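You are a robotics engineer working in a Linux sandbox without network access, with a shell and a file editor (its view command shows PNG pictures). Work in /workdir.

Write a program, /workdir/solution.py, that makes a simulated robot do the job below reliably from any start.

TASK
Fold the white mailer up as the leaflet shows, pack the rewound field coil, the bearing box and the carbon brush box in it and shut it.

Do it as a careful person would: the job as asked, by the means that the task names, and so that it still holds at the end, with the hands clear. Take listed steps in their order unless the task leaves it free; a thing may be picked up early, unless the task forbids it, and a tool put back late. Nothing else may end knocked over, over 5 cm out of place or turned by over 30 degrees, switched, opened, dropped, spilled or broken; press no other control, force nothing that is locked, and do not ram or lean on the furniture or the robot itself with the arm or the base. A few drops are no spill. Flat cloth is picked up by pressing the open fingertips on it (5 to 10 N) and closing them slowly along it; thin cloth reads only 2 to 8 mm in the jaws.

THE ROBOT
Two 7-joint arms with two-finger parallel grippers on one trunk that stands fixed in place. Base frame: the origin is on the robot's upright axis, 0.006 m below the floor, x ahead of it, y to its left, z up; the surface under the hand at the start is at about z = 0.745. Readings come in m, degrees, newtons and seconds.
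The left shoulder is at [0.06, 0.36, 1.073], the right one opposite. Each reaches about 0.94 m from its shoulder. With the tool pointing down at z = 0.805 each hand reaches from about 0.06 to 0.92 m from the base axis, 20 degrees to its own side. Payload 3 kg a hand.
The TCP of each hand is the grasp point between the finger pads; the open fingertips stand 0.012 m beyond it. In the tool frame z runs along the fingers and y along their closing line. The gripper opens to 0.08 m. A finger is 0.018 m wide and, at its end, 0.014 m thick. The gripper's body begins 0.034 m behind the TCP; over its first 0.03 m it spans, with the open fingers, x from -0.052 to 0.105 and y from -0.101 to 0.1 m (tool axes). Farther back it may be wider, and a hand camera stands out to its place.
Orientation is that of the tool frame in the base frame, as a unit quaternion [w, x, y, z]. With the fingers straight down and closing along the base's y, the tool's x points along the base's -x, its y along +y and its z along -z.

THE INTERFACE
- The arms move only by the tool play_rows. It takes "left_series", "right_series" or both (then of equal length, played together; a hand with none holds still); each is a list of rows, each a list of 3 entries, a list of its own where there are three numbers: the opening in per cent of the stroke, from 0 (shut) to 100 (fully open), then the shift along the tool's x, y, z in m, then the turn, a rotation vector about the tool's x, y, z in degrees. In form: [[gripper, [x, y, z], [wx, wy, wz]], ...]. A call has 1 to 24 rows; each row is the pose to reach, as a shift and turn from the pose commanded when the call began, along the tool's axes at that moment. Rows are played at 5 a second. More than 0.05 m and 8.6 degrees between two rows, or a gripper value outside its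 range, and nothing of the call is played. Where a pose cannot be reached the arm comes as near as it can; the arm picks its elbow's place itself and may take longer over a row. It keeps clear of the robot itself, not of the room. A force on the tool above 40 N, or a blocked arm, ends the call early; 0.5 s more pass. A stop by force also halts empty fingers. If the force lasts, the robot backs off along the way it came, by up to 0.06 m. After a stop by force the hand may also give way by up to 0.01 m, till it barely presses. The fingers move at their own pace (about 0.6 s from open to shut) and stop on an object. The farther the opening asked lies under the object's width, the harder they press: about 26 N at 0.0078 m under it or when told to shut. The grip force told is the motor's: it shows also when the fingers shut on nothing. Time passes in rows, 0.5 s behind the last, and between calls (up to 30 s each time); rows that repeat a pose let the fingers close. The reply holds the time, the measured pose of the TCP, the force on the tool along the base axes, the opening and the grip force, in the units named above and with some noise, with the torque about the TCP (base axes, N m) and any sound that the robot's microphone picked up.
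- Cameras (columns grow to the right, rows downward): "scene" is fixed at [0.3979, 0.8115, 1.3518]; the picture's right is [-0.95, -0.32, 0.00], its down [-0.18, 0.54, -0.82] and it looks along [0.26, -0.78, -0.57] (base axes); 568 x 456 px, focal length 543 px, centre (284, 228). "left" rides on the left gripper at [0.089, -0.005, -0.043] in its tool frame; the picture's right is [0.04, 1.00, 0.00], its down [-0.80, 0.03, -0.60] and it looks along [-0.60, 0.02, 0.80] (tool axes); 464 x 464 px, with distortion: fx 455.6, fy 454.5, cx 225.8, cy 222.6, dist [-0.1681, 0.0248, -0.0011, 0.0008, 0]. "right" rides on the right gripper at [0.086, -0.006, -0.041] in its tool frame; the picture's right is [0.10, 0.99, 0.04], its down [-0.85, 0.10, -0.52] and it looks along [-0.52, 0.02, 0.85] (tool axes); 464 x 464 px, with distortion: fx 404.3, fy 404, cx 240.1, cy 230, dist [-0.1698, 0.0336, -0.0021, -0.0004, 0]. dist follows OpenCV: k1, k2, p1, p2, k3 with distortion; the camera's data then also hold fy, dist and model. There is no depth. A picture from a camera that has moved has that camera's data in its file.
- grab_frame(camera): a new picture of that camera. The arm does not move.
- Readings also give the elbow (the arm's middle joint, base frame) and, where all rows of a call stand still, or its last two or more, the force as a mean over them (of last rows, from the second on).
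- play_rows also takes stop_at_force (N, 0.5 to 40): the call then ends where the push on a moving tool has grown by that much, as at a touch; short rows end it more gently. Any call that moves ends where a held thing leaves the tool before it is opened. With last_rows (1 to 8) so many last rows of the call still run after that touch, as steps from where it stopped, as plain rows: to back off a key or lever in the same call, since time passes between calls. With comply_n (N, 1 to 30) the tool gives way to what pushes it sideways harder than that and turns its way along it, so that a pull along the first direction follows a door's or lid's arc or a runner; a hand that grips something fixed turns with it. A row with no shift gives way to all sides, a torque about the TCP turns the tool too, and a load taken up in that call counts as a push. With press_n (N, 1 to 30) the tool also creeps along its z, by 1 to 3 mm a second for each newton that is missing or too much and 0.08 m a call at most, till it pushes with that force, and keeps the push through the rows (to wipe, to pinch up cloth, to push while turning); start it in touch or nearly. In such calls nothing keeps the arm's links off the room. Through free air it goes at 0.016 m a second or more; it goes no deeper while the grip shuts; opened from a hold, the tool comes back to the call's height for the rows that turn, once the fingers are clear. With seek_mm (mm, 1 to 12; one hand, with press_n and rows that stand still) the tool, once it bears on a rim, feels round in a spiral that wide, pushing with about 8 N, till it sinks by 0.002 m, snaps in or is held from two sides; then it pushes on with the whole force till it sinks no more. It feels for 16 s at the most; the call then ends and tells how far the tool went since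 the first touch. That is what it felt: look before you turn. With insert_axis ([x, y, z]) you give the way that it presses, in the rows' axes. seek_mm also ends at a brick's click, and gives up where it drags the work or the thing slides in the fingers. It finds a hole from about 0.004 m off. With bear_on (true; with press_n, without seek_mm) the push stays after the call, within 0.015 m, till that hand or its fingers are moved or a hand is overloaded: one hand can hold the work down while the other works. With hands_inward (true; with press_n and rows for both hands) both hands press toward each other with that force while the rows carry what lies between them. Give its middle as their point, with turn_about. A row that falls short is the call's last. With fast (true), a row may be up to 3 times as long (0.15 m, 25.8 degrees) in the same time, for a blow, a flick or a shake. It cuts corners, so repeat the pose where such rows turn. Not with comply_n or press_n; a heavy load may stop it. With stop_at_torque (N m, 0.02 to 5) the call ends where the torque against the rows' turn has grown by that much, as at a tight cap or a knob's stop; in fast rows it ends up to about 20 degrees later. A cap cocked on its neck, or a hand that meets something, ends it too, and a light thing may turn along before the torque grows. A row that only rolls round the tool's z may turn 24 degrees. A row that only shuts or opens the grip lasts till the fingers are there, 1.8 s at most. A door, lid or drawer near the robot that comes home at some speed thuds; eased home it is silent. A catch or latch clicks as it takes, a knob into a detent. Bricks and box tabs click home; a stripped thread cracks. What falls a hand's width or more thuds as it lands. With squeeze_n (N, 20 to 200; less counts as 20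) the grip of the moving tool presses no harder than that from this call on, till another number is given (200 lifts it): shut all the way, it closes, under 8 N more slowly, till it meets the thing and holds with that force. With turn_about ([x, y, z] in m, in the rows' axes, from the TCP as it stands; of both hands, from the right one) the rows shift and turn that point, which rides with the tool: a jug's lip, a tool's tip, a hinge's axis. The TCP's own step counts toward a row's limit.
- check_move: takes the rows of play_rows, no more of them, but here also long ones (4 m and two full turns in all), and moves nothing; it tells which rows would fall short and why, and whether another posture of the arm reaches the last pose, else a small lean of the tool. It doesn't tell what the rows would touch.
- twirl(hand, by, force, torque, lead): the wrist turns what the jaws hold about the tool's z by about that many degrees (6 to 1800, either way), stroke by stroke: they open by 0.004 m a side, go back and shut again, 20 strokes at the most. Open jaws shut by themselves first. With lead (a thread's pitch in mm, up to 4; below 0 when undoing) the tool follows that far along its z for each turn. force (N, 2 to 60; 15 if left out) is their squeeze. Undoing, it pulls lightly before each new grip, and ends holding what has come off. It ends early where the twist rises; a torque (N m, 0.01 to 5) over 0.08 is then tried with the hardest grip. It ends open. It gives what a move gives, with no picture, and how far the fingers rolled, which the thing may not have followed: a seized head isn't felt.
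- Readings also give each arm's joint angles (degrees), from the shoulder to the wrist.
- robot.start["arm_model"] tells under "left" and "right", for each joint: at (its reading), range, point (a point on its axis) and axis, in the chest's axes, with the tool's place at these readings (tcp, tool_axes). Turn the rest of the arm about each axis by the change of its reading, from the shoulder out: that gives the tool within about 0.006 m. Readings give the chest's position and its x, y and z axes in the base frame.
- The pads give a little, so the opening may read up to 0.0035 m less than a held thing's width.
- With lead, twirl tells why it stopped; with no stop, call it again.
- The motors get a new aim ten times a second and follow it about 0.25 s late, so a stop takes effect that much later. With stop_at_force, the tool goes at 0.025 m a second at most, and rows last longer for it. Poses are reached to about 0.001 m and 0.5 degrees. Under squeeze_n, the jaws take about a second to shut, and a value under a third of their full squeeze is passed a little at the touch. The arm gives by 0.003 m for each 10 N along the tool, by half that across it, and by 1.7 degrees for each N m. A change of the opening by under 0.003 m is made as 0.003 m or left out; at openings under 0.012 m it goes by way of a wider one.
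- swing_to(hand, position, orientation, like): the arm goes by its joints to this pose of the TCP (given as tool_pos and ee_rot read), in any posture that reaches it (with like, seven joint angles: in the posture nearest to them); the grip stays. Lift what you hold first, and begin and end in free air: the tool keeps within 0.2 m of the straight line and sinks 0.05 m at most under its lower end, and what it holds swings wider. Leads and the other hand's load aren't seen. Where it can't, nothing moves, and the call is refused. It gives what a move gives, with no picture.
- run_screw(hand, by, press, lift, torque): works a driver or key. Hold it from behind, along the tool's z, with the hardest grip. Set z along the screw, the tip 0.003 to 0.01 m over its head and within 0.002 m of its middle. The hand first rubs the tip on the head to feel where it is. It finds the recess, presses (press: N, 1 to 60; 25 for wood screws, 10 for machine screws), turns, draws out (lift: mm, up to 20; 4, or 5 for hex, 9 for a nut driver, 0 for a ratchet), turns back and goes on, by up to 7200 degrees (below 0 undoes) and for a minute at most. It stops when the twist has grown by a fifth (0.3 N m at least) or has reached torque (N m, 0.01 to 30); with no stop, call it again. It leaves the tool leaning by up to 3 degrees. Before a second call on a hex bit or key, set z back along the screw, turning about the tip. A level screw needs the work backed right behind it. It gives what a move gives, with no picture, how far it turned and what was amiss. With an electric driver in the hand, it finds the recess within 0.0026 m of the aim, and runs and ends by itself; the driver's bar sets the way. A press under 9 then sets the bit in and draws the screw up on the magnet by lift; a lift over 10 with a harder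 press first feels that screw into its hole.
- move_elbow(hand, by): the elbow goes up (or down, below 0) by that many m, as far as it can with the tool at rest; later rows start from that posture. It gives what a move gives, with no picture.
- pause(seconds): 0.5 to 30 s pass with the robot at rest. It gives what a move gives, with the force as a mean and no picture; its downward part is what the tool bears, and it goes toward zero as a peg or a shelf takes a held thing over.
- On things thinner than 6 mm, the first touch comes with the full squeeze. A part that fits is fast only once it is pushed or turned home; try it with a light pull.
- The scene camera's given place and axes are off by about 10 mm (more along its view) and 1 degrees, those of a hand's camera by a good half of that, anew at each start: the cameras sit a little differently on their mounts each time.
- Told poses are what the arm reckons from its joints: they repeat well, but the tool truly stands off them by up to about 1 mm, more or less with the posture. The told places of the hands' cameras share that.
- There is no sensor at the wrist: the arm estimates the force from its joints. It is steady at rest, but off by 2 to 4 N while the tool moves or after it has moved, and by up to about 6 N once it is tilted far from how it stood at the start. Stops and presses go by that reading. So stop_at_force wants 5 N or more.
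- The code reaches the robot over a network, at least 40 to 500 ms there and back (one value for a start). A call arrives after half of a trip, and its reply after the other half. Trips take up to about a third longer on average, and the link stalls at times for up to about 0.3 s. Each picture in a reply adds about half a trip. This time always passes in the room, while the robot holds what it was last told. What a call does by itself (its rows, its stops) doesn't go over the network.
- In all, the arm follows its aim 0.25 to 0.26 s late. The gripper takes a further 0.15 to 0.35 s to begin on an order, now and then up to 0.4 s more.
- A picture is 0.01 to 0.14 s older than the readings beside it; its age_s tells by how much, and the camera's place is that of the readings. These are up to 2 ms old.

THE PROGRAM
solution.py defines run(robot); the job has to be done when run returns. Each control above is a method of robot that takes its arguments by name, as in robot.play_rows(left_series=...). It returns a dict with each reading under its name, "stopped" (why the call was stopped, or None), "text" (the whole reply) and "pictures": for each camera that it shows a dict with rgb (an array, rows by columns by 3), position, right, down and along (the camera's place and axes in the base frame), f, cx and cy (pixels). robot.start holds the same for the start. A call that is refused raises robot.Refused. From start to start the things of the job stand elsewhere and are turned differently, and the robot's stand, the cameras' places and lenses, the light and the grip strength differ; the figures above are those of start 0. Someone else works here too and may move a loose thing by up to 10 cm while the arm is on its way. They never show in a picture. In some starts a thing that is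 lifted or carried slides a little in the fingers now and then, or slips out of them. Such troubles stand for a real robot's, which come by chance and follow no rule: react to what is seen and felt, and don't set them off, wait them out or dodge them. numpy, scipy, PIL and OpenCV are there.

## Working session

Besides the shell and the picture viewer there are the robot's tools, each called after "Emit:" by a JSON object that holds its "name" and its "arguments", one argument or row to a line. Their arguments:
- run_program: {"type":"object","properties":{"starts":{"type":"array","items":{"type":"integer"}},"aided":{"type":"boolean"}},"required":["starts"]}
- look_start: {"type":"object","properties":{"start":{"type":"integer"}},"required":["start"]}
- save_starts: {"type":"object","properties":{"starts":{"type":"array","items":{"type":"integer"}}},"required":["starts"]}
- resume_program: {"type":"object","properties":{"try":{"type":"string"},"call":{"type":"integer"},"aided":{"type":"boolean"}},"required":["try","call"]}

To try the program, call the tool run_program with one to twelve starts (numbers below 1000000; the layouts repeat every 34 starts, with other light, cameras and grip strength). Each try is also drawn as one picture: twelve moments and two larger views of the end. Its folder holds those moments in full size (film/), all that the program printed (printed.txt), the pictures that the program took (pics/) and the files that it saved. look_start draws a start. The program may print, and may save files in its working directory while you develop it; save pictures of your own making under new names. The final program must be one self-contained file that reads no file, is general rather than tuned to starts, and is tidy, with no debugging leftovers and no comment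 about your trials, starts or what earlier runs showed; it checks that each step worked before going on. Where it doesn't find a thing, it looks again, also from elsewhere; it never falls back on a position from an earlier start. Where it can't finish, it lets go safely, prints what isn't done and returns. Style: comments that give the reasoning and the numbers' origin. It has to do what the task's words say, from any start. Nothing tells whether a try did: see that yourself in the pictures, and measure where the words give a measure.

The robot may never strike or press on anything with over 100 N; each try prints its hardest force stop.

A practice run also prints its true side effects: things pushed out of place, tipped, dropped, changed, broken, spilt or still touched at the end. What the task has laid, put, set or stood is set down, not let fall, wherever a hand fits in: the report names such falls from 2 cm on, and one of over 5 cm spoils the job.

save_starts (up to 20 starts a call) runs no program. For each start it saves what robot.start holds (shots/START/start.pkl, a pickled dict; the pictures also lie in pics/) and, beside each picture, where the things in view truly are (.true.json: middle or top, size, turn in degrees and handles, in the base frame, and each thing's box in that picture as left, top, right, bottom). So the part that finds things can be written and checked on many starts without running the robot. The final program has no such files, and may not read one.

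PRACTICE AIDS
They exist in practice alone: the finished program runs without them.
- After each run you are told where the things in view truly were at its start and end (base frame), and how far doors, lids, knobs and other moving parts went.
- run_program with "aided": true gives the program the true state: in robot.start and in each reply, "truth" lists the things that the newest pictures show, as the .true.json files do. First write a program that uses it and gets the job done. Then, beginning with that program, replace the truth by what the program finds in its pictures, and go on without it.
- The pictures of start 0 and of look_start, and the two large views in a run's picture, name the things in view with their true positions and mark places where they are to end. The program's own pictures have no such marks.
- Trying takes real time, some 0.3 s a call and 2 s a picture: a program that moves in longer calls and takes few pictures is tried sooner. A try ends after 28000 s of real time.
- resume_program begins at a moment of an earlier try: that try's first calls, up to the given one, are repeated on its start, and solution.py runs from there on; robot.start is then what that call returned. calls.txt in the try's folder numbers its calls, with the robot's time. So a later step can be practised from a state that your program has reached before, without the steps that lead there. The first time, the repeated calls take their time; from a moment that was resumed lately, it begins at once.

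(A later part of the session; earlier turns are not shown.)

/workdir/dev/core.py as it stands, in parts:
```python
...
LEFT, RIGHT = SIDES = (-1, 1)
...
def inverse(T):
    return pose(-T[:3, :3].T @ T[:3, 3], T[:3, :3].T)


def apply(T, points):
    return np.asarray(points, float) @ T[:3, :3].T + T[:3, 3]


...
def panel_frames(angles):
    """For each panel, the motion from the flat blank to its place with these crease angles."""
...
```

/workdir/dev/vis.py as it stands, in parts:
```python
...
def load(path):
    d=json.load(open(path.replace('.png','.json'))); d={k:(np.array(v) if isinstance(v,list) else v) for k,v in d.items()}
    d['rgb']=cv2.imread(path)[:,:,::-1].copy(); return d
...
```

```bash
cd /workdir && cat src/3_sight.py src/4_move.py
```

```text
# ---------------------------------------------------------------- pictures

class View:
    """A hand camera's picture, as the logarithm of its colours, and the camera's told pose."""

    def __init__(self, side, picture, hand, width):
        self.side, self.lens = side, picture
        axes = np.array([picture[axis] for axis in ("right", "down", "along")]).T
        self.told = self.camera = pose(1000 * np.array(picture["position"]), axes)
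        self.log = np.log(cv2.GaussianBlur(np.float32(picture["rgb"]), (0, 0), 0.7) + 10)
        # The hand's own fingers are blanked out, with 8 mm to spare for the camera's error.
        hidden = np.zeros(self.log.shape[:2], np.uint8)
        for sign in SIDES:
            finger = [(x, sign * (width / 2 + y), z) for x in (-17, 17) for y, z in
                      ((-8, TIP + 8), (22, TIP + 8), (-8, -20), (34, -20))]
            cv2.fillConvexPoly(hidden, cv2.convexHull(np.int32(self.pixels(hand, finger))), 1)
        self.log[hidden > 0] = np.nan

    def correct(self, error):
        self.camera = self.told @ pose(error[:3], turn(error[3:], 1))

    def pixels(self, frame, points):
        local = apply(inverse(self.camera) @ frame, points)
        depth = np.maximum(local[..., 2], 1)
        x, y = local[..., 0] / depth, local[..., 1] / depth
        k1, k2, p1, p2, k3 = self.lens.get("dist", np.zeros(5))
        r = np.minimum(x * x + y * y, 1.2)   # far outside the picture the formula would fold back
        gain = 1 + k1 * r + k2 * r ** 2 + k3 * r ** 3 + 2 * p1 * np.clip(y, -1, 1) + 2 * p2 * np.clip(x, -1, 1)
        return np.stack([self.lens["f"] * (x * gain + p2 * r) + self.lens["cx"],
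                         self.lens.get("fy", self.lens["f"]) * (y * gain + p1 * r) + self.lens["cy"]], -1)

    def at_pixels(self, pixels):
        """Log colours at a table of pixels; NaN where the picture shows nothing."""
        return cv2.remap(self.log, np.float32(pixels), None, cv2.INTER_LINEAR, borderValue=(np.nan,) * 3)

    def colours(self, frame, points):
        return self.at_pixels(self.pixels(frame, points))


def grid(x0, x1, y0, y1, pitch, z=0):
    x, y = np.meshgrid(np.arange(x0, x1, pitch), np.arange(y0, y1, pitch))
    return np.stack([x, y, 0 * x + z], -1)


def median(values):
    """Median over the first axis of whatever was seen; NaN where nothing was."""
    return np.ma.median(np.ma.masked_invalid(values), axis=0).filled(np.nan)


# ---------------------------------------------------------------- fitting the mailer to pictures

# Wood lacks blue.  Taking off most of the red makes this measure nearly blind to shade.
PALENESS = np.float32([-0.7, 0, 1])


class Edges:
    """Points on those edges of the mailer that a view shows.  `free` ones stand against the
    background; the others are creases, or edges in front of more card."""

    def __init__(self, view, frame, angles):
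        self.view = view
        frames = np.array(list(panel_frames(angles).values()))
        self.eye = apply(inverse(frame), view.camera[:3, 3])
        owner, flat, along, outward = OUTLINE
        turns = frames[owner, :3, :3]
        points = np.einsum("nij,nj->ni", turns, flat) + frames[owner, :3, 3]
        # The cut edges are brown, so the white ends with the face that is turned to the camera.
        facing = np.sign(((self.eye - points) * turns[:, :, 2]).sum(1, keepdims=True)) * CARD / 2
        flat, points = flat + facing * (0, 0, 1), points + facing * turns[:, :, 2]
        across = np.cross(points - self.eye, np.einsum("nij,nj->ni", turns, along))
        across /= np.linalg.norm(across, axis=1, keepdims=True)
        across *= np.sign(np.einsum("ni,nij,nj->n", across, turns, outward))[:, None]
        within, beside, beyond = (self.depths(frames, points + d * across) for d in (-1.5, 3, 7))
        for depths in (within, beside):
            depths[owner, np.arange(len(owner))] = np.inf
        free = np.isinf(beyond.min(0))
        parallel = abs(np.einsum("ni,ni->n", frames[beyond.argmin(0), :3, 2], turns[:, :, 2])) > 0.9
        keep = ((within.min(0) > -2) & (beyond.min(0) > -15) & (np.isinf(beside.min(0)) == free)
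                & ~(parallel & (beyond.min(0) < 20)))
        self.owner, self.flat, self.points, self.across = owner[keep], flat[keep], points[keep], across[keep]
        self.free = free[keep]
        self.pixels = view.pixels(frame, self.points)
        self.normals = view.pixels(frame, self.points + self.across) - self.pixels
        self.normals /= np.linalg.norm(self.normals, axis=1, keepdims=True) + 1e-9

    def depths(self, frames, points):
        """How far behind each point its line of sight meets each panel; infinite if it misses."""
        depths = []
        for T, (_, _, _, outline) in zip(frames, PANELS.values()):
            eye, rays = apply(inverse(T), self.eye), (points - self.eye) @ T[:3, :3]
            t = (CARD / 2 - eye[2]) / (rays[:, 2] + 1e-9)
            normals = outward_normals(outline)
            hit = ((eye + t[:, None] * rays)[:, :2] @ normals.T < (outline * normals).sum(1) + 1).all(1)
            depths.append(np.where(hit & (t > 0), (t - 1) * np.linalg.norm(rays, axis=1), np.inf))
        return np.array(depths)

    def strengths(self, reach):
        """Offsets across the edges, in pixels, and how much of an edge each of them shows."""
        offsets = np.arange(-reach - 1.5, reach + 1.6, 0.5)
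        colours = self.view.at_pixels(self.pixels[:, None] + offsets[:, None] * self.normals[:, None])
        drop = colours[:, :-6] - colours[:, 6:]
        # Against the bench, blue drops by 0.4 and more; card on card differs by about 0.15.
        outer = np.minimum(drop[..., 2] / 0.4, drop @ PALENESS / 0.12)
        return offsets[3:-3], np.where(self.free[:, None], np.maximum(outer, 0), abs(drop[..., 1]) / 0.15)


def agreement(views, frame, angles, reach):
    """For each edge point in sight: from -1 if the pictures show no edge near it to 1 if they do."""
    best = np.concatenate([Edges(view, frame, angles).strengths(reach)[1].max(1) for view in views])
    return 2 * np.minimum(best[np.isfinite(best)], 1) - 1


def search_mailer(views, frame, angles, xs, ys, yaws):
    """Of these shifts and turns of `frame`, the one that has most card just inside the mailer's
    outline and least just outside."""
    shifts = np.array([(x, y, 0) for x in xs for y in ys])
    band = 0.7 * (xs[1] - xs[0])
    scores = np.zeros((len(yaws), len(shifts)))
    for view in views:
        edges = Edges(view, frame, angles)
        steady = edges.free & (edges.points[:, 2] < 70)   # the open lid sways too much to go by
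        points, across = edges.points[steady][::3], edges.across[steady][::3]
        for score, yaw in zip(scores, yaws):
            inside, outside = (view.colours(frame, shifts[:, None] + (points + d * across) @ turn("z", yaw).T)
                               for d in (-band, band))
            score += np.nansum(np.clip((inside - outside) @ PALENESS, -0.3, 0.3), axis=1)
    yaw, shift = np.unravel_index(scores.argmax(), scores.shape)
    return frame @ flat_pose(*shifts[shift, :2], yaws[yaw])


def fit_mailer(views, frame, angles, creases=(), errors=None, reaches=(8, 5, 3, 2)):
    """Draw the model's edges onto the nearest ones in the pictures, by shifting and turning the
    mailer, by bending `creases` and, if they are given, by changing the cameras' `errors`."""
    for reach in reaches:
        found = []
        for view in views:
            edges = Edges(view, frame, angles)
            offsets, strengths = edges.strengths(reach)
            strengths = np.nan_to_num(strengths) * (1 - 0.4 * (offsets / (reach + 2)) ** 2)
            found.append((edges, offsets[strengths.argmax(1)], np.minimum(strengths.max(1), 1)))

        def changed(p):
            bent = {name: angles.get(name, 0) + d for name, d in zip(creases, p[3:])}
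            moved = errors and {side: errors[side] + d for side, d in zip(SIDES, p[-12:].reshape(2, 6))}
            return frame @ flat_pose(*p[:3]), {**angles, **bent}, moved

        def misfit(p):
            new_frame, new_angles, new_errors = changed(p)
            frames = np.array(list(panel_frames(new_angles).values()))
            terms = [p / 30]
            for edges, offset, weight in found:
                if errors:
                    edges.view.correct(new_errors[edges.view.side])
                T = frames[edges.owner]
                pixels = edges.view.pixels(new_frame, np.einsum("nij,nj->ni", T[:, :3, :3], edges.flat) + T[:, :3, 3])
                miss = ((pixels - edges.pixels) * edges.normals).sum(1) - offset
                terms.append(weight * miss / np.sqrt(1 + (2 * miss / reach) ** 2))   # strays count little
            # The cameras are said to be off by about 5 mm and half a degree.
            return np.concatenate(terms + [3 * e / np.repeat((5, 0.5), 3) for e in (new_errors or {}).values()])

        best = least_squares(misfit, np.zeros(3 + len(creases) + 12 * bool(errors)), method="lm").x
        misfit(best)
        frame, angles, errors = changed(best)
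    return frame, angles, errors


# ---------------------------------------------------------------- finding the goods

# name: (weights on log red, green and blue, each row of which has to come out high; length; width).
# The weights set the thing off from wood and card; the coil's second row rules out plain red.
GOODS = {"rewound field coil": ([(1, -0.9, -0.25), (0, 2.5, -2.5)], 50, 42),
         "bearing box": ([(-1, 0, 1)], 45, 45),
         "carbon brush box": ([(-0.3, 1.8, -1)], 55, 34)}
GOODS_TOP = 16


def morph(image, how, size, shape=cv2.MORPH_ELLIPSE):
    return cv2.morphologyEx(np.float32(image), how, cv2.getStructuringElement(shape, (int(size) | 1,) * 2))


def spot(name, points, colours, wood):
    """Blobs of this thing's colour and size in a map, best first, as (x, y, heading of the length)."""
    weights, length, width = GOODS[name]
    mm = 1 / (points[0, 1, 0] - points[0, 0, 0])
    likeness = np.fmax((colours @ np.transpose(weights)).min(-1), max(min(weights @ wood), 0))
    likeness = morph(cv2.GaussianBlur(likeness, (0, 0), mm), cv2.MORPH_CLOSE, 26 * mm)   # fills print and tapes
    likeness -= morph(likeness, cv2.MORPH_OPEN, 70 * mm, cv2.MORPH_RECT)                 # drops larger things
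    core = morph(likeness, cv2.MORPH_OPEN, 22 * mm)                                      # drops thinner ones
    found = []
    while core.max() > 0.05:
        peak = np.unravel_index(core.argmax(), core.shape)
        labels = ndimage.label(morph(likeness > core[peak] / 2, cv2.MORPH_OPEN, 9 * mm) + (core >= core[peak]))[0]
        blob = labels == labels[peak]
        (x, y), size, heading = cv2.minAreaRect(np.float32(points[blob][:, :2]))
        misfit = max(abs(max(size) - length - 3), abs(min(size) - width - 2))   # a side face shows too
        if misfit < 16:
            found.append((core[peak] * (1 - misfit / 20), (x, y, heading + 90 * (size[1] > size[0]))))
        core[morph(blob, cv2.MORPH_DILATE, 30 * mm) > 0] = 0
    return [np.array(place) for _, place in sorted(found, reverse=True)]


# ---------------------------------------------------------------- looking

SHOULDER = (360, 60)   # the right one, in the bench frame
BENCH_MAP = grid(-700, 700, 200, 1000, 2)


def stretch(side, x, y):
    return np.hypot(x - side * SHOULDER[0], y - SHOULDER[1])


def nearer_hand(x):
    return RIGHT if x > 0 else LEFT


class Eyes:
    """What the hand cameras have found out about the bench, the mailer and the goods."""

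    def __init__(self, arms):
        self.arms = arms
        self.errors = {side: np.zeros(6) for side in SIDES}
        self.bench = pose((0, 0, 745), turn("z", -90))   # the told height, till it has been felt
        self.mailer, self.angles = None, dict.fromkeys(PANELS, 0)
        self.white = self.wood = None
        self.places = {}

    def view(self, side):
        picture = self.arms.call("grab_frame", camera=NAME[side])["pictures"][NAME[side]]
        view = View(side, picture, self.arms.measured(side), self.arms.opening(side))
        view.correct(self.errors[side])
        return view

    def views_from(self, frame, poses):
        self.arms.frame = frame
        views = []
        for T in poses:
            self.arms.move_both({side: mirrored(T, side) for side in SIDES}, dict.fromkeys(SIDES, OPEN),
                                over=ABOVE_ALL, hold=1)
            views += [self.view(side) for side in SIDES]
            self.arms.unwind()
        return views

    def survey(self, x=250):
        """Three views from each hand, which together cover all of the bench that is within reach."""
        return self.views_from(self.bench, [pose((x, 380, 500), tool(camera, 0, -7)) for camera in (120, 85, 45)])

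    def colours(self, views, points):
        """The bench from above, with the card as white."""
        return median([view.colours(self.bench, points) - self.white[view.side] for view in views])

    def find_blank(self, views):
        self.mailer = search_mailer(views, self.bench, {}, np.arange(-400, 401, 20), np.arange(340, 821, 20),
                                    np.arange(0, 360, 6))
        self.calibrate(views)

    def calibrate(self, views):
        """The flat blank serves as a target: it tells how the cameras really sit, and their colour casts."""
        self.mailer[2, 3] = self.bench[2, 3]
        self.mailer, _, self.errors = fit_mailer(views, self.mailer, {}, (), self.errors, (16, 10, 6, 3, 2))
        self.white = {side: median(np.vstack([view.colours(self.mailer, grid(-220, 220, -50, 50, 10)).reshape(-1, 3)
                                              for view in views if view.side == side])) for side in SIDES}
        colours = self.colours(views, BENCH_MAP[::4, ::4])
        self.wood = median(colours[colours[..., 0] - colours[..., 2] > 0.2])

    def bare_wood(self, views):
        """Where the map shows the bench's own hue, and a frame on its front edge, ahead of the robot."""
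        hue, wood = np.diff(self.colours(views, BENCH_MAP)), np.diff(self.wood)
        bare = np.linalg.norm(hue - wood, axis=-1) < 0.55 * np.linalg.norm(wood)
        bare = morph(morph(bare, cv2.MORPH_CLOSE, 3), cv2.MORPH_OPEN, 7) > 0
        x, y, _ = BENCH_MAP[1:][bare[1:] & ~bare[:-1] & np.isfinite(hue[:-1, :, 0])].T
        slopes, offsets = np.linspace(-0.25, 0.25, 101), np.arange(200, 600, 6)
        votes = np.array([np.histogram(y - slope * x, offsets)[0] for slope in slopes])
        slope, offset = np.unravel_index(votes.argmax(), votes.shape)
        return bare, flat_pose(0, offsets[offset] + 3, np.degrees(np.arctan(slopes[slope])))

    def look_at(self, name, x, y):
        """Look down on a place from 350 mm; where the thing lies, if it is within 150 mm of there."""
        side = nearer_hand(x)
        self.arms.frame = self.bench
        # The camera looks 35 degrees ahead of the fingers; far out, the wrist cannot undo all of that.
        R = tool(90, 0, np.interp(stretch(side, x, y), (600, 750, 850), (-25, -5, 15)))
        self.arms.move_both({side: at((x, y, GOODS_TOP), R, (-110, 0, 245)), -side: mirrored(ASIDE, -side)},
                            {side: OPEN}, over=ABOVE_ALL, hold=1)
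        self.arms.unwind()
        points = grid(x - 180, x + 180, y - 180, y + 180, 1, GOODS_TOP)
        return next(iter(spot(name, points, self.colours([self.view(side)], points), self.wood)), None)

    def likely_places(self, name):
        yield from self.places.get(name, [])[:3]
        for x in (250, 400):
            points = BENCH_MAP + (0, 0, GOODS_TOP)
            yield from spot(name, points, self.colours(self.survey(x), points), self.wood)[:3]

    def find(self, name):
        for x, y, *_ in self.likely_places(name):
            place = self.look_at(name, x, y) if stretch(nearer_hand(x), x, y) < 900 else None
            if place is not None:
                self.places[name] = [place]
                return place
        raise Setback(f"the {name} is nowhere to be seen")

    def read_mailer(self, views, expected):
        """Update the mailer's place and angles; `expected` tells how the last step should have left
        the creases that it bent.  False if the pictures do not bear the model out."""
        def bend(angles, name, trials):
            return max(({**angles, name: a} for a in trials), key=lambda a: sum(agreement(views, frame, a, 3) - 0.2))

        for reach, pitch in ((16, 4), (130, 10)):   # the mailer may have been shoved
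            angles = {**self.angles, **expected}
            shifts = np.arange(-reach, reach + 1, pitch)
            frame = search_mailer(views, self.mailer, angles, shifts, shifts, shifts / 3)
            loose = [name for name in PANELS if angles[name] not in (0, 90)]   # neither untouched nor locked
            for name in loose:
                angles = bend(angles, name, range(111, -1, -3) if name in expected else angles[name] + np.arange(-18, 19, 3))
            frame, angles, _ = fit_mailer(views, frame, angles, loose, reaches=(6, 4, 3, 2))
            self.quality = agreement(views, frame, angles, 2).mean()
            if self.quality > 0.4:
                self.mailer, self.angles = frame, angles
                return True
        return False

    def watch(self, expected=None):
        views = self.views_from(self.mailer, [pose((170, -30, 310), tool(20, 5))])
        self.read_mailer(views, expected or {})


# ---------------------------------------------------------------- moving the goods and the blank

NOTCH = np.array([151.0, 63.0])   # the inner corner between an ear and a side wall of the flat blank
CARRY = 45                        # fingertip height at which a held thing clears the others
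GRIP_HEIGHT = 7                   # clears the card and leaves 9 mm or more of the goods between the pads


def upright(side, x, y, twist=0):
    """Fingers down and camera to the robot; close to its shoulder and far out, the hand has to lean."""
    return tool(90 - twist, 0, np.interp(stretch(side, x, y), (240, 330, 750, 860), (-25, 0, 0, 38)))


def distance_to(mask):
    """For each point of the bench map, how far the nearest one in `mask` is."""
    return 2 * ndimage.distance_transform_edt(~mask)


def best_point(cost):
    return BENCH_MAP[np.unravel_index(cost.argmin(), cost.shape)]


def feel_bench(arms, bare):
    """The height of the bench top, felt where the wood is bare all round."""
    x, y, _ = best_point(np.hypot(BENCH_MAP[..., 0], BENCH_MAP[..., 1] - 520) - 20 * np.minimum(distance_to(~bare), 70))
    side = nearer_hand(x)
    arms.move_both({side: at((x, y, 40), tool(90)), -side: mirrored(ASIDE, -side)}, {side: 0}, over=150, hold=1)
    height = arms.feel_down(side, 70, step=3)
    arms.nudge(side, z=60)
    if height is None:
        raise Setback("the bench top was not felt")
    return height


def slide_blank(arms, blank, goal):
    """Two fingertips in opposite notches cage the blank, without squeezing it, and slide it toward
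    `goal`.  The arms allow the line between them 70 degrees either way, so a large turn takes two goes."""
    yaw, wanted = turn_vector(blank[:3, :3])[2], turn_vector(goal[:3, :3] @ blank[:3, :3].T)[2]
    choices = []
    for diagonal in ((1, 1), (1, -1)):
        line = wrapped(yaw + diagonal[1] * np.degrees(np.arctan2(*NOTCH[::-1])), 180)
        swing = np.clip(line + wanted, -70, 70) - line
        choices.append((abs(line) > 70, round(abs(wanted - swing)), abs(line - 20), swing, diagonal))
    *_, swing, diagonal = min(choices)
    right_corner = np.array(diagonal) * np.sign(blank[0, :2] @ (NOTCH * diagonal))
    half_tip = np.array([14, 9])

    def in_notch(side, T, gap, z):
        x, y, _ = apply(T, (*side * right_corner * (NOTCH + abs(T[:2, :2].T) @ half_tip + gap), 0))
        return resting((x, y, z), upright(side, x, y))

    arms.move_both({side: [in_notch(side, blank, 14, z) for z in (50, 7)] for side in SIDES},
                   dict.fromkeys(SIDES, 0), over=120, hold=1)
    ride = {}
    for side in SIDES:
        felt = arms.feel_down(side, 10, step=1)   # None beyond the bench's edge
        if felt is not None and felt > 2:
            raise Setback("a fingertip came down on the card")
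        ride[side] = (felt or 0) + 1.2
        arms.move(side, in_notch(side, blank, 14, ride[side]))
    arms.move_both({side: in_notch(side, blank, 2, ride[side]) for side in SIDES}, step=5)
    # Shifting comes first: only at the goal is there sure to be room for turning.
    way = apply(goal, BLANK_MIDDLE) - apply(blank, BLANK_MIDDLE)
    path = [shifted(blank, *way * t) for t in np.linspace(0, 1, 5)]
    path += [path[-1] @ about(BLANK_MIDDLE, "z", a) for a in np.linspace(0, swing, 2 + int(abs(swing) / 3))]
    arms.move_both({side: [in_notch(side, T, 2, ride[side]) for T in path] for side in SIDES}, step=12)
    arms.move_both({side: [in_notch(side, path[-1], 8, z) for z in (ride[side], 50)] for side in SIDES})


def pick_up(arms, name, place, crosswise):
    """Take a thing across its width, or `crosswise` to that.  Returns the hand that holds it."""
    x, y, heading = place
    side = nearer_hand(x)
    _, length, width = GOODS[name]
    twist = wrapped(wrapped(heading + 90, 90 if length == width else 180) + 90 * crosswise, 180)
    opening = min((length if crosswise else width) + 26, OPEN)
    grip = resting((x, y, GRIP_HEIGHT), upright(side, x, y, twist), corners=tip_corners(width / 2))
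    arms.move(side, [shifted(grip, z=70), shifted(grip, z=22)], opening, step=40, hold=1)
    if arms.move(side, grip, step=4, stop_at_force=7) and arms.tip(side)[2] > 12:
        raise Setback(f"a finger came down on something at the {name}")
    arms.move(side, None, 0, hold=4, squeeze_n=20)   # the gentlest grip, for the cartons' sake
    check_grip(arms, side, 12, length + 10, "the " + name)
    arms.nudge(side, z=CARRY - GRIP_HEIGHT, step=10)
    check_grip(arms, side, 12, length + 10, "the " + name)
    return side


def set_down(arms, side, name, spot_on):
    """Lower the held thing toward the pose `spot_on` till it stands, and let go of it."""
    check_grip(arms, side, 12, OPEN, "the " + name)
    arms.move(side, shifted(spot_on, z=22), hold=1)
    arms.move(side, shifted(spot_on, z=-8), step=2, stop_at_force=5)
    arms.nudge(side, z=0.5)
    arms.jaws(side, arms.opening(side) + 8, squeeze_n=200)
    arms.move(side, arms.here(side) @ pose((0, 0, -70)), step=12)


def park(arms, side, name, x, y):
    standing = resting((x, y, GRIP_HEIGHT), upright(side, x, y))
    arms.move(side, shifted(standing, z=CARRY - GRIP_HEIGHT))
    set_down(arms, side, name, standing)


def pack(arms, side, name, end):
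    """Put the held thing in the middle of the mailer or at one `end`.  The hand is longer than the
    box, so at an end it leans inward: that keeps its palm and the finger's root off the side wall."""
    R = tool(90, -13 * end)
    standing = at((end * (69 - arms.opening(side) / 2), -3, CARD + GRIP_HEIGHT + 4), R)
    # The thing stays low till it is beside the mailer and then goes over the side wall, in front of the lid.
    way_in = nearer_hand(arms.here(side)[0, 3])
    arms.move(side, [at((way_in * 260, -10, CARRY), tool(90)), at((way_in * 190, -10, 90), tool(90)),
                     shifted(standing, z=82)])
    set_down(arms, side, name, standing)
```

```bash
cd /workdir && cat dev/aid.py; for f in full res lf sm last show build; do echo "--- $f"; cat $f; done; ls runs | tail -8
```

```text
"""development harness: logs every move (with the truth when aided) and every watch"""
import core,sys,pickle,traceback,builtins
from core import *
LONG={'front wall':'front','back wall':'back','lid':'lid','tuck flap':'tuck'}; SH={'front':'F','back':'B','lid':'L','tuck':'T','floor':'_'}
for s in SIDES:
    for a,k,b in (('front ear','front ear','fe'),('back ear','back ear','be'),('outer wall','outer','o'),('wall top','top','t'),('inner wall','inner','i'),('lid wing','wing','w')):
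        LONG[NAME[s]+' '+a]=(k,s); SH[k,s]=NAME[s][0]+b
class S: n=0; ang={}; shown={}; box=None; things={}; log=[]; watches=[]; fresh=set(); cheat=False; job=None; states={}; finds=[]
def out(*a):
    with open('out.txt','a') as f: builtins.print(*a,file=f)
def both(*a): out('##',*a); builtins.print(*a)
core.print=both
f=lambda v,d=0:','.join(f'{round(float(x),d)+0.:.{d}f}' for x in v)
def absorb(truth):
    T={t['name']:t for t in truth}; S.things.update(T)
    a={LONG[n[13:]]:t['now'] for n,t in T.items() if 'now' in t and n[13:] in LONG}
    if 'white mailer' in T:
        A=[(0,0,1.5)]; B=[T['white mailer']['centre']]
        for n,p in {'front wall':(0,-61.5),'back wall':(0,61.5),'left outer wall':(-98,0),'right outer wall':(98,0)}.items():
            if 'white mailer '+n in T: A.append((*p,1.5)); B.append(T['white mailer '+n]['pivot'])
        A=np.array(A); B=np.array(B)*1000
        R=turn('z',T['white mailer']['yaw']) if np.linalg.matrix_rank(A-A.mean(0))<2 else Rotation.align_vectors(B-B.mean(0),A-A.mean(0))[0].as_matrix()
        S.box=pose(B.mean(0)-R@A.mean(0),R)
        for k,sg in (('front',-1),('back',1)):
            for side in ('left','right'):
                t=T.get(f'white mailer {side} {k} ear')
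                if t and k not in a: v=R.T@t['axis']*(sg if side=='left' else -sg); a[k]=np.degrees(np.arctan2(v[2],sg*v[1]))
    S.ang.update(a); S.fresh|=set(a)
_call=Arms.call
def call(a,control,**k):
    old=a.reading; r=_call(a,control,**k); S.n+=1
    if control=='swing_to': h=k['hand']; out('   ~',S.n,h,f(old[h+'_joint angles']),'>',f(r[h+'_joint angles']),f(1000*(np.array(r[h+'_tool_pos'])-k['position']),1))
    if 'truth' in r: absorb(r['truth'])
    x={p:q for p,q in r.items() if ('out of reach' in p or p in('stopped','heard')) and q}
    if x and 'as was asked' not in str(x): out('   !',S.n,str(x)[:200],*([f(r[NAME[s]+'_joint angles']) for s in SIDES] if 'reach' in str(x) else []))
    return r
Arms.call=call
_play=Arms.play
def play(a,rows,options):
    try: return _play(a,rows,options)
    finally:
        fr=[x for x in traceback.extract_stack() if x.name not in('play','move','move_both','nudge','jaws','feel_down')][-1]
        o=f'{S.n} {fr.name}:{fr.lineno%100}'
        for s in SIDES:
            if s in rows or np.linalg.norm(a.force(s)-S.shown.get(('F',s),0))>5: S.shown['F',s]=a.force(s); o+=f' {NAME[s][0].upper()}[{f(a.tip(s))} F{f(a.force(s))} g{a.opening(s):.1f}]'
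        if S.box is not None and S.job.eyes.mailer is not None:
            D=inverse(S.job.eyes.mailer)@S.box; b=f'{f(D[:3,3])}/{f(turn_vector(D[:3,:3]))}'
            if b!=S.shown.get('box'): o+=' box '+b; S.shown['box']=b
            ch={k:v for k,v in S.ang.items() if abs(v-S.shown.get(k,0))>2.4}; S.shown.update(ch); o+=' '+' '.join(f'{SH[k]}={v:.0f}' for k,v in ch.items())
        out(o); S.log.append(dict(n=S.n,told=dict(a.told),width=dict(a.width),frame=a.frame,box=S.box,ang=dict(S.ang),meas={s:a.measured(s) for s in SIDES},w={s:a.opening(s) for s in SIDES},q={s:a.reading[NAME[s]+'_joint angles'] for s in SIDES}))
Arms.play=play
_view=Eyes.view
def view(e,side):
    v=_view(e,side); v.args=(side,v.lens,e.arms.measured(side),e.arms.opening(side)); v.err=e.errors[side].copy(); S.last=v; return v
Eyes.view=view
_watch=Eyes.watch
def watch(e,*a,**k):
    r=_watch(e,*a,**k); j=S.job
    S.states[S.n]=pickle.dumps(({k:v for k,v in vars(e).items() if k!='arms'},{k:v for k,v in vars(j).items() if k not in('arms','eyes')},e.arms.told,e.arms.width,e.arms.frame,S.ang,S.shown)); return r
Eyes.watch=watch
_read=getattr(Eyes,'read_mailer',None)
def read(e,views,expected=None):
    rec=dict(n=S.n,views=[(v.args,v.err) for v in views],before=(e.mailer.copy(),dict(e.angles)),expected=expected,box=S.box,ang=dict(S.ang),white=e.white,wood=e.wood); S.watches.append(rec); r=True
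    if S.cheat:
        e.mailer=pose((*S.box[:2,3],e.bench[2,3]),turn('z',np.degrees(np.arctan2(S.box[1,0],S.box[0,0])))); e.angles.update(expected or {}); e.angles.update(S.ang)
    else: r=_read(e,views,expected)
    o=f'== {S.n} watch moved {f((inverse(rec["before"][0])@e.mailer)[:2,3])},{turn_vector((inverse(rec["before"][0])@e.mailer)[:3,:3])[2]:.0f}d'
    if S.box is not None: D=inverse(e.mailer)@S.box; o+=f' err {f(D[:3,3],1)}/{f(turn_vector(D[:3,:3]),1)}'
    out(o,' '.join(f'{SH[k]}={v:.0f}'+(f'({S.ang[k]:.0f})' if abs(S.ang.get(k,v)-v)>3 else '') for k,v in e.angles.items() if abs(v-rec['before'][1][k])>3 or abs(S.ang.get(k,v)-v)>3)); return r
Eyes.read_mailer=read
_cal=Eyes.calibrate
def cal(e,views):
    r=_cal(e,views); B=inverse(e.bench)@e.mailer; o=f'== {S.n} calibrate at {f(B[:2,3])},{turn_vector(B[:3,:3])[2]:.0f}d'
    if S.box is not None: D=inverse(e.mailer)@S.box; o+=f' err {f(D[:3,3],1)}/{turn_vector(D[:3,:3])[2]:.1f}'
    out(o); return r
Eyes.calibrate=cal
_look=Eyes.look_at
def look(e,name,x,y):
    p=_look(e,name,x,y); o=f'== {S.n} look {name.split()[1]} {p if p is None else f(p)}'; t=S.things.get(name)
    if t and p is not None: o+=f' err {f(p[:2]-apply(inverse(e.bench),np.array(t["centre"])*1000)[:2])},{wrapped(p[2]-t["yaw"]-90,90):.0f}d'
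    S.finds.append((name,x,y,S.last.args,S.last.err,e.bench,e.white,e.wood,t)); out(o); return p
Eyes.look_at=look
_init=Job.__init__
def init(j,robot): _init(j,robot); S.job=j
Job.__init__=init
def guarded(fn):
    try: fn()
    except Unfinished as u: both('unfinished',u)
    finally: pickle.dump(dict(log=S.log,watches=S.watches,states=S.states,finds=S.finds),open('log.pkl','wb'))
def resume(robot,folder,call):
    j=Job(robot); E,J,j.arms.told,j.arms.width,j.arms.frame,S.ang,S.shown=pickle.loads(pickle.load(open(f'/workdir/runs/{folder}/log.pkl','rb'))['states'][call])
    vars(j.eyes).update(E); vars(j).update(J); S.n=call; return j
def resume_mid(robot,folder,watch_folder,watch_call,call):
    """resume between watches: job state from an earlier watch, arm aims from the move log"""
    j=resume(robot,watch_folder,watch_call); r=[r for r in pickle.load(open(f'/workdir/runs/{folder}/log.pkl','rb'))['log'] if r['n']==call][-1]
    S.n=call; S.ang=r['ang']; S.box=r['box']; j.arms.frame=r['frame']; j.arms.told=r.get('told',r['meas']); j.arms.width=r.get('width',r['w']); return j
--- full
#!/bin/bash
cat > /workdir/solution.py <<F
import sys; sys.path.insert(0,'/workdir/dev')
import core, aid
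def run(robot):
    aid.S.cheat=${1:-True}
    aid.guarded(lambda:core.run(robot))
F
/workdir/build
--- res
#!/bin/bash
# ./res folder call firststep laststep [cheat]
cat > /workdir/solution.py <<F
import sys; sys.path.insert(0,'/workdir/dev')
import core, aid
def run(robot):
    aid.S.cheat=${5:-True}
    j=aid.resume(robot,'$1',$2)
    aid.guarded(lambda:j.do($3,$4))
F
/workdir/build
--- lf
#!/bin/bash
# filtered log of the last N runs (default 1)
for d in $(ls -d /workdir/runs/*/ | sort -V | tail -${1:-1}); do echo $d; grep -v "views_from\|set_down\|pick_up\|park\|look_at\|slide_b\|feel_b" $d/out.txt | awk -v n=${2:-0} '{k=($1 ~ /^[0-9]+$/)?$1:$2; if (k !~ /^[0-9]+$/ || k+0>=n) print}'; done
--- sm
#!/bin/bash
# summary of the last N runs
for d in $(ls -d /workdir/runs/*/ | sort -V | tail -${1:-1}); do echo $d; grep "watch\|^##\|^   !" $d/out.txt | grep -v "held thing" | cut -c1-230; done
--- last
#!/bin/bash
d=$(ls -d /workdir/runs/*/ | sort -V | tail -1); echo $d; cat $d/out.txt
--- show
#!/usr/bin/env python3
import sys,glob,cv2,numpy as np,os
a=sys.argv[1:]
ds=sorted(glob.glob('/workdir/runs/*/'),key=lambda d:int(os.path.basename(d[:-1]).split('_')[0]))
d=ds[-1]; sc=1; cols=3; sel=None
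for x in a:
    if x.startswith('r'): d=[q for q in ds if int(os.path.basename(q[:-1]).split('_')[0])==int(x[1:])][0]
    elif x.startswith('s'): sc=float(x[1:])
    elif x.startswith('c'): cols=int(x[1:])
    else: sel=x
fs=[f for f in sorted(glob.glob(d+'pics/*.png')) if not os.path.basename(f).startswith('000')]
if sel: fs=eval('fs[%s]'%sel) if ':' in sel else [fs[int(i)] for i in sel.split(',')]
ims=[]
for f in fs:
    i=cv2.imread(f)
    if 'scene' not in f: i=i[::-1,::-1]
    i=cv2.resize(i,(int(464*sc*i.shape[1]/i.shape[0]),int(464*sc)),interpolation=cv2.INTER_CUBIC); cv2.putText(i,os.path.basename(f)[:-4],(3,15),0,.5,(0,255,255),1); ims.append(i)
rows=[np.hstack(ims[i:i+cols]) for i in range(0,len(ims),cols)]; W=max(r.shape[1] for r in rows)
cv2.imwrite('/workdir/tmp/a.png',np.vstack([np.pad(r,((0,0),(0,W-r.shape[1]),(0,0))) for r in rows])); print(d,len(fs))
--- build
#!/bin/bash
cat /workdir/src/[0-9]_*.py > /workdir/dev/core.py
056_start1
056_start14
056_start5
056_start8
057_start1
057_start14
057_start5
057_start8
```

```bash
cd /workdir && awk '{k=($1 ~ /^[0-9]+$/)?$1:$2; if (k+0>=125 && k+0<=150) print}' runs/057_start5/out.txt | cut -c1-220; echo; awk '{k=($1 ~ /^[0-9]+$/)?$1:$2; if (k+0>=125) print}' runs/057_start8/out.txt | cut -c1-220
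```

```text
125 views_from:77 L[-169,-30,299 F-1,-2,-1 g79.9] R[169,-30,298 F0,1,-1 g79.6] 
== 127 watch moved 0,0,0d err 0.0,0.0,0.2/0.0,0.0,0.0 F=56 lfe=70 lbe=67
128 pinch_front_wall:3 L[-56,-80,38 F0,-1,2 g70.0] 
129 pinch_front_wall:4 L[-57,-80,38 F1,0,1 g2.9] box -1,-1,0/0,0,0 F=64
131 raise_side:9 R[260,0,36 F-1,1,2 g0.0] 
132 raise_side:10 L[-63,-80,73 F1,-1,0 g2.9] box 1,-2,35/-9,-10,-1 lo=5 F=55
133 raise_side:11 R[205,0,31 F1,1,0 g0.0] box 1,-2,34/-10,-10,-1 
134 raise_side:12 L[-56,-79,39 F-1,-2,1 g2.9] box -1,0,1/0,-1,0 lo=1 F=65 ri=6 rt=6 ro=14
135 raise_side:15 R[105,0,93 F2,1,-1 g0.0] box -1,-1,0/0,0,0 rfe=91 ro=90 rbe=91
136 crease_first_side:59 R[256,0,87 F-2,0,1 g0.0] ri=1 rfe=69 rt=1 ro=42
137 crease_first_side:61 R[115,144,107 F2,1,1 g50.2] box -1,-1,0/-1,0,0 rbe=64
138 crease_first_side:62 R[116,118,122 F0,-1,2 g50.2] box -1,-1,0/0,0,0 B=64
139 crease_first_side:63 R[186,118,143 F0,1,-1 g50.2] 
140 crease_first_side:64 L[-56,-80,38 F0,0,1 g39.8] box -1,12,3/-4,0,0 
141 crease_first_side:65 L[-56,-105,92 F2,-1,-1 g39.8] box -1,-40,29/-27,0,0 B=57 F=61
143 views_from:77 L[-169,-30,299 F1,-1,-2 g79.7] R[169,-30,298 F0,1,0 g79.9] box -123,30,206/-71,-16,13 B=50 F=33 ro=33
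== 145 watch moved -123,30,19d err 0.0,0.0,206.2/-72.4,-4.0,-3.0 F=33 ro=33
147 lock_first_side:74 L[-98,-11,81 F-2,-1,-3 g79.7] R[236,0,66 F-2,1,2 g0.0] box -10,-149,3/9,10,-138 B=55 F=68 ro=40
148 bear_down:38 L[-98,-11,79 F-3,0,-2 g79.7] 
149 bear_down:38 L[-98,-11,76 F-1,-2,-2 g79.7] 
150 bear_down:38 L[-98,-11,73 F-1,-1,-2 g79.7] 

125 pinch_front_wall:3 L[-54,-79,38 F1,-2,1 g70.1] 
126 pinch_front_wall:4 L[-54,-79,38 F1,-2,1 g2.9] box 0,0,0/0,0,0 F=64
128 raise_side:9 R[260,0,36 F1,-1,3 g0.0] box -1,1,0/0,0,0 
129 raise_side:10 L[-60,-79,73 F0,-2,-1 g2.9] box 1,-1,35/-10,-10,-1 F=54 lo=5
130 raise_side:11 R[205,-1,30 F1,0,2 g0.0] box 1,-1,34/-10,-10,-1 
131 raise_side:12 L[-54,-78,39 F-2,0,1 g2.9] box 0,1,1/0,-1,0 ri=6 rt=6 ro=14 F=64 lo=1
132 raise_side:15 R[104,0,94 F3,-3,-2 g0.0] box -1,1,0/0,0,0 rbe=92 ro=91 rfe=92
133 crease_first_side:59 R[256,1,86 F-1,-1,-1 g0.0] box 0,0,0/0,0,0 ri=1 rt=1 ro=43 rfe=68
134 crease_first_side:61 R[116,150,102 F1,-1,1 g49.8] box 0,1,0/0,0,0 rbe=66
135 crease_first_side:62 R[115,118,123 F1,-1,3 g49.8] box -1,0,1/0,-1,0 B=61
136 crease_first_side:63 R[185,118,142 F1,-2,0 g49.8] box -1,1,0/0,0,0 
137 crease_first_side:64 L[-54,-79,38 F0,0,0 g39.8] box -1,1,-1/0,0,0 
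138 crease_first_side:65 L[-55,-104,92 F1,0,-1 g39.8] box -1,0,-1/0,0,0 ro=32
140 views_from:77 L[-169,-29,299 F-1,-1,0 g79.8] R[169,-31,299 F0,1,-2 g79.8] box 0,1,-1/0,0,0 
== 142 watch moved 0,1,0d err 0.0,0.0,-0.5/0.0,0.0,0.0 F=64 B=61 ro=32
144 lock_first_side:74 L[-96,2,81 F-4,0,0 g79.8] R[236,0,66 F2,-2,2 g0.0] box 0,0,-1/0,0,0 
145 bear_down:38 L[-96,2,79 F-2,0,1 g79.8] 
146 bear_down:38 L[-96,2,75 F-1,-1,0 g79.8] 
147 bear_down:38 L[-96,2,73 F-2,-1,1 g79.8] 
148 bear_down:38 L[-96,3,71 F-4,0,5 g79.8] 
149 bear_down:38 L[-96,3,71 F-5,0,10 g79.7] 
150 lock_first_side:79 R[103,0,94 F4,0,-1 g0.0] rbe=94 ri=4 rt=6 ro=92 rfe=94
151 lock_first_side:82 L[-96,3,68 F-3,-3,9 g55.8] B=71 F=73
152 bear_down:38 L[-96,3,68 F-3,-3,12 g55.7] box 0,0,0/0,0,0 
153 lock_first_side:82 L[-96,2,64 F-4,-2,12 g37.1] rbe=91 B=81 rfe=91 F=77
154 lock_first_side:82 L[-97,2,58 F-6,-3,15 g18.1] rt=8 B=91 F=81 lfe=68
155 bear_down:38 L[-97,2,58 F-5,-3,12 g18.1] 
156 lock_first_side:82 L[-96,2,58 F-4,1,14 g14.6] rw=-5
157 bear_down:38 L[-96,2,58 F-2,2,12 g14.7] 
== 158 watch moved 0,0,0d err 0.0,0.0,-0.2/0.0,0.0,0.0 F=81 B=92 rfe=90 rbe=90 rw=-5 ro=90 rt=8 ri=6
159 roll_side:33 R[125,0,93 F-2,0,-2 g46.2] box 0,0,1/0,0,0 rw=-2 rt=14
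160 roll_side:35 R[81,0,51 F1,0,2 g46.2] box 0,0,-1/0,0,0 ri=50 rt=69 lbe=68
161 roll_side:37 L[-96,2,58 F-3,1,7 g14.7] R[88,2,27 F-4,0,-1 g46.6] ri=81 ro=90
162 roll_side:39 R[95,2,27 F-4,1,-2 g28.0] box 1,0,1/0,0,0 ri=97
163 roll_side:39 R[98,2,28 F-6,0,-1 g17.1] box 4,0,2/0,0,0 ri=104 lbe=64 lfe=65
164 roll_side:45 R[95,2,26 F1,1,-1 g16.6] box 4,0,0/0,0,0 
165 roll_side:46 R[97,2,26 F3,0,-1 g9.4] box 2,0,0/0,0,0 ri=111
166 bear_down:38 R[97,2,24 F4,0,2 g9.4] box 2,1,-1/0,0,0 
167 bear_down:38 R[97,2,24 F5,-2,9 g9.4] 
168 bear_down:38 R[97,2,24 F6,-4,16 g9.6] 
169 bear_down:38 R[96,2,24 F8,-6,24 g9.8] box 2,0,-1/0,0,0 
170 bear_down:38 R[96,2,24 F9,-7,28 g9.9] 
171 bear_down:38 R[96,2,24 F10,-8,31 g9.9] ri=109
172 roll_side:48 R[96,2,26 F2,2,-2 g9.8] box 2,0,0/0,0,0 
173 roll_side:45 R[95,2,26 F0,2,-2 g16.2] ri=106 rt=66
174 roll_side:46 R[96,2,26 F1,1,-4 g9.1] box 2,1,0/0,0,0 ri=113
175 bear_down:38 R[97,2,25 F3,0,-1 g9.1] box 2,1,-1/0,0,0 
176 bear_down:38 R[97,2,25 F4,-3,8 g9.1] 
177 bear_down:38 R[97,2,24 F5,-5,14 g9.3] 
178 bear_down:38 R[96,2,24 F6,-7,22 g9.3] 
179 bear_down:38 R[96,2,24 F8,-9,29 g9.3] 
180 bear_down:38 R[96,2,24 F8,-9,31 g9.4] box 1,1,-1/0,0,0 ri=111 rt=69
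181 roll_side:48 R[96,2,25 F1,2,-2 g9.3] box 2,1,0/0,0,0 
182 roll_side:45 R[95,2,25 F-1,1,-1 g16.6] box 2,1,-1/0,0,0 ri=108 rt=63
183 roll_side:46 R[96,2,26 F0,0,0 g10.6] box 2,1,0/0,0,0 ri=114
184 bear_down:38 R[96,2,24 F2,0,2 g10.7] box 2,1,-1/0,0,0 
185 bear_down:38 R[96,2,24 F3,-2,8 g10.9] 
186 bear_down:38 R[96,2,24 F5,-4,15 g11.2] ri=111 rt=66
187 bear_down:38 R[96,2,24 F7,-6,23 g11.4] 
188 bear_down:38 R[95,2,24 F9,-8,30 g11.5] ri=108 rt=69
189 roll_side:48 R[96,2,26 F1,2,-2 g10.7] box 2,1,0/0,0,0 
190 roll_side:49 R[95,2,26 F-1,0,-2 g46.1] box 2,1,-1/0,0,0 ri=96 rt=57
191 roll_side:50 R[95,2,96 F-1,0,-4 g45.8] box 3,1,0/0,0,0 rbe=88 ri=68 rt=40 ro=49 rfe=81 F=84
192 lock_first_side:86 L[-96,0,88 F-1,0,-3 g15.0] box 3,1,-1/0,0,0 rbe=69 B=63 rfe=70 F=69 lbe=60
193 lock_first_side:87 L[-186,-1,109 F-1,-1,-3 g15.0] 
195 views_from:77 L[-169,-30,299 F-1,-1,-2 g80.0] R[170,-30,298 F0,0,-1 g79.7] 
   ~ 198 right 88,-20,-63,133,-16,55,-36 > 38,-9,-14,134,3,53,-50 0.1,0.6,0.1
== 198 watch moved 3,1,0d err 0.0,0.0,-0.5/0.0,0.0,0.0 F=69 B=63 lfe=63 lbe=60 rfe=70 rbe=69 rw=-1 ro=49 rt=39 ri=66
199 let_go:98 L[-169,-29,299 F-1,-1,-2 g80.0] box 0,0,-1/0,0,0 
200 let_go:98 L[-175,-30,369 F-1,0,-1 g80.0] box 0,-1,-1/0,0,0 
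201 let_go:98 R[168,-30,298 F-1,2,0 g79.7] 
202 let_go:98 R[175,-30,368 F1,1,-4 g79.7] box 0,0,-1/0,0,0 
```

```bash
cd /workdir && ls runs/057_start5/pics | tail -12; ls runs/057_start5/film; sed -n 126,147p runs/057_start5/calls.txt | cut -c1-250
```

```text
142_right.json
142_right.png
156_left.json
156_left.png
157_right.json
157_right.png
177_left.json
177_left.png
178_right.json
178_right.png
200_left.json
200_left.png
00_0s.png
01_30s.png
02_51s.png
03_81s.png
04_98s.png
05_128s.png
06_157s.png
07_197s.png
08_236s.png
09_299s.png
10_352s.png
11_431s.png
126 274.2 s grab_frame
127 274.4 s grab_frame
128 278.4 s play_rows
129 280.7 s play_rows
130 286.9 s play_rows
131 289.1 s play_rows
132 290.5 s play_rows
133 291.9 s play_rows
134 293.4 s play_rows
135 298.6 s play_rows
136 302.7 s play_rows
137 307.9 s play_rows
138 311.6 s play_rows
139 313.0 s play_rows
140 315.1 s play_rows
141 316.3 s play_rows
142 321.8 s play_rows
143 323.9 s play_rows
144 324.1 s grab_frame
145 324.3 s grab_frame
146 330.8 s play_rows
147 333.8 s play_rows
```

```bash
cd /workdir && ls runs/057_start5/pics | grep png | tail -8; python3 -c "
import cv2,numpy as np,glob
fs=sorted(glob.glob('runs/057_start5/pics/*.png'))[-3:]
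cv2.imwrite('tmp/a.png',np.hstack([cv2.imread(f) for f in fs]))
import pickle,sys
sys.path.insert(0,'dev')
L=pickle.load(open('runs/057_start5/log.pkl','rb'))
w=[w for w in L['watches'] if w['n']==145][0]
cv2.imwrite('tmp/a.png',np.hstack([np.array(v[0][1]['rgb'])[...,::-1] for v in w['views']]))
"
```

```text
126_right.png
141_left.png
142_right.png
156_left.png
157_right.png
177_left.png
178_right.png
200_left.png
```

View /workdir/tmp/a.png

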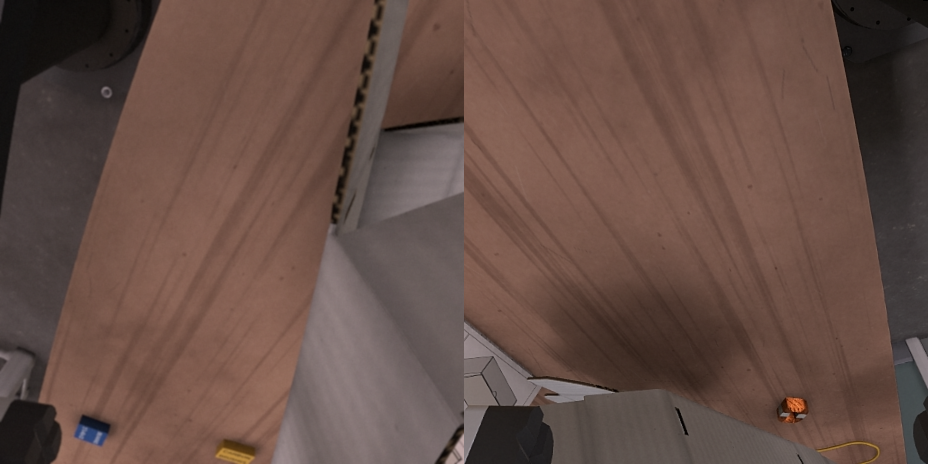

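```bash
cd /workdir && cat > tmp/t.py <<'E'
import pickle,sys
sys.path.insert(0,'dev')
from core import *
L=pickle.load(open('runs/057_start5/log.pkl','rb'))['log']
for r in L:
    if 128<=r['n']<=147:
        W=r['box']@panel_frames(r['ang'])['front']; H=inverse(r['meas'][LEFT])
        # finger points in the wall's frame
        out=[]
        for sg in (-1,1):
            for z in (12,0,-12):
                out.append(np.round(apply(inverse(W)@r['meas'][LEFT],(0,sg*r['w'][LEFT]/2,z)),1))
        print(r['n'],round(r['w'][LEFT],1),round(r['ang']['front']),*out)
E
python3 tmp/t.py
```

```text
128 70.0 56 [ -55.7 -107.1  -27.7] [ -55.6 -118.9  -26. ] [ -55.5 -130.8  -24.3] [-55.9 -97.1  41.6] [ -55.8 -109.    43.3] [ -55.6 -120.9   45. ]
129 2.9 64 [ -55.7 -101.7    0.2] [ -55.6 -113.7    0.2] [-5.550e+01 -1.257e+02  1.000e-01] [ -55.7 -101.7    3.1] [ -55.6 -113.7    3.1] [ -55.5 -125.7    3. ]
131 2.9 64 [-5.560e+01 -1.018e+02  1.000e-01] [-5.550e+01 -1.138e+02  1.000e-01] [-5.540e+01 -1.258e+02  1.000e-01] [ -55.6 -101.8    3. ] [ -55.5 -113.8    3. ] [ -55.4 -125.8    3. ]
132 2.9 55 [ -55.8 -101.9    0.6] [ -55.8 -113.9    0.6] [ -55.7 -125.9    0.6] [ -55.8 -101.9    3.5] [ -55.7 -113.9    3.5] [ -55.7 -125.9    3.5]
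133 2.9 55 [ -55.5 -101.7   -0.5] [ -55.4 -113.7   -0.6] [ -55.3 -125.7   -0.8] [ -55.5 -101.7    2.4] [ -55.4 -113.7    2.3] [ -55.3 -125.7    2.1]
134 2.9 65 [ -55.5 -101.9    0.6] [ -55.4 -113.9    0.6] [ -55.4 -125.9    0.7] [ -55.5 -101.9    3.5] [ -55.4 -113.9    3.5] [ -55.4 -125.9    3.6]
135 2.9 64 [ -55.6 -102.1    0.5] [ -55.5 -114.1    0.5] [ -55.4 -126.1    0.5] [ -55.6 -102.1    3.4] [ -55.5 -114.1    3.4] [ -55.4 -126.1    3.4]
136 2.9 64 [-5.560e+01 -1.016e+02  1.000e-01] [ -55.5 -113.6    0. ] [ -55.4 -125.6   -0. ] [ -55.6 -101.6    3. ] [ -55.5 -113.6    2.9] [ -55.4 -125.6    2.9]
137 2.9 64 [ -55.7 -101.3   -0.3] [ -55.6 -113.3   -0.4] [ -55.5 -125.3   -0.6] [ -55.7 -101.3    2.6] [ -55.6 -113.3    2.5] [ -55.5 -125.3    2.3]
138 2.9 65 [ -55.5 -101.9    0.5] [ -55.4 -113.9    0.4] [ -55.4 -125.9    0.3] [ -55.5 -102.     3.4] [ -55.4 -114.     3.3] [ -55.4 -126.     3.2]
139 2.9 65 [ -55.6 -101.9    0.6] [ -55.5 -113.9    0.5] [ -55.5 -125.9    0.4] [ -55.6 -101.9    3.5] [ -55.5 -113.9    3.4] [ -55.5 -125.9    3.3]
140 39.8 66 [-55.4 -98.1 -35.8] [ -55.4 -110.1  -36.9] [ -55.3 -122.   -37.9] [ -55.3 -101.5    3.8] [ -55.3 -113.5    2.8] [ -55.2 -125.5    1.7]
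141 39.8 61 [-55.1 -87.6 -26.1] [-55.  -98.6 -30.8] [ -54.9 -109.6  -35.5] [ -55.  -103.3   10.5] [ -54.9 -114.3    5.8] [ -54.8 -125.3    1.1]
143 79.7 33 [-54.3 -83.7 -71. ] [-54.2 -95.4 -73.6] [ -54.1 -107.1  -76.3] [ -56.  -101.3    6.7] [ -55.9 -113.     4.1] [ -55.8 -124.7    1.4]
147 79.7 68 [-127.6 -117.4   -4.9] [-122.7 -125.1  -12.7] [-117.8 -132.8  -20.5] [ -59.7 -116.4   36.7] [ -54.8 -124.1   28.9] [ -49.9 -131.8   21.1]
```

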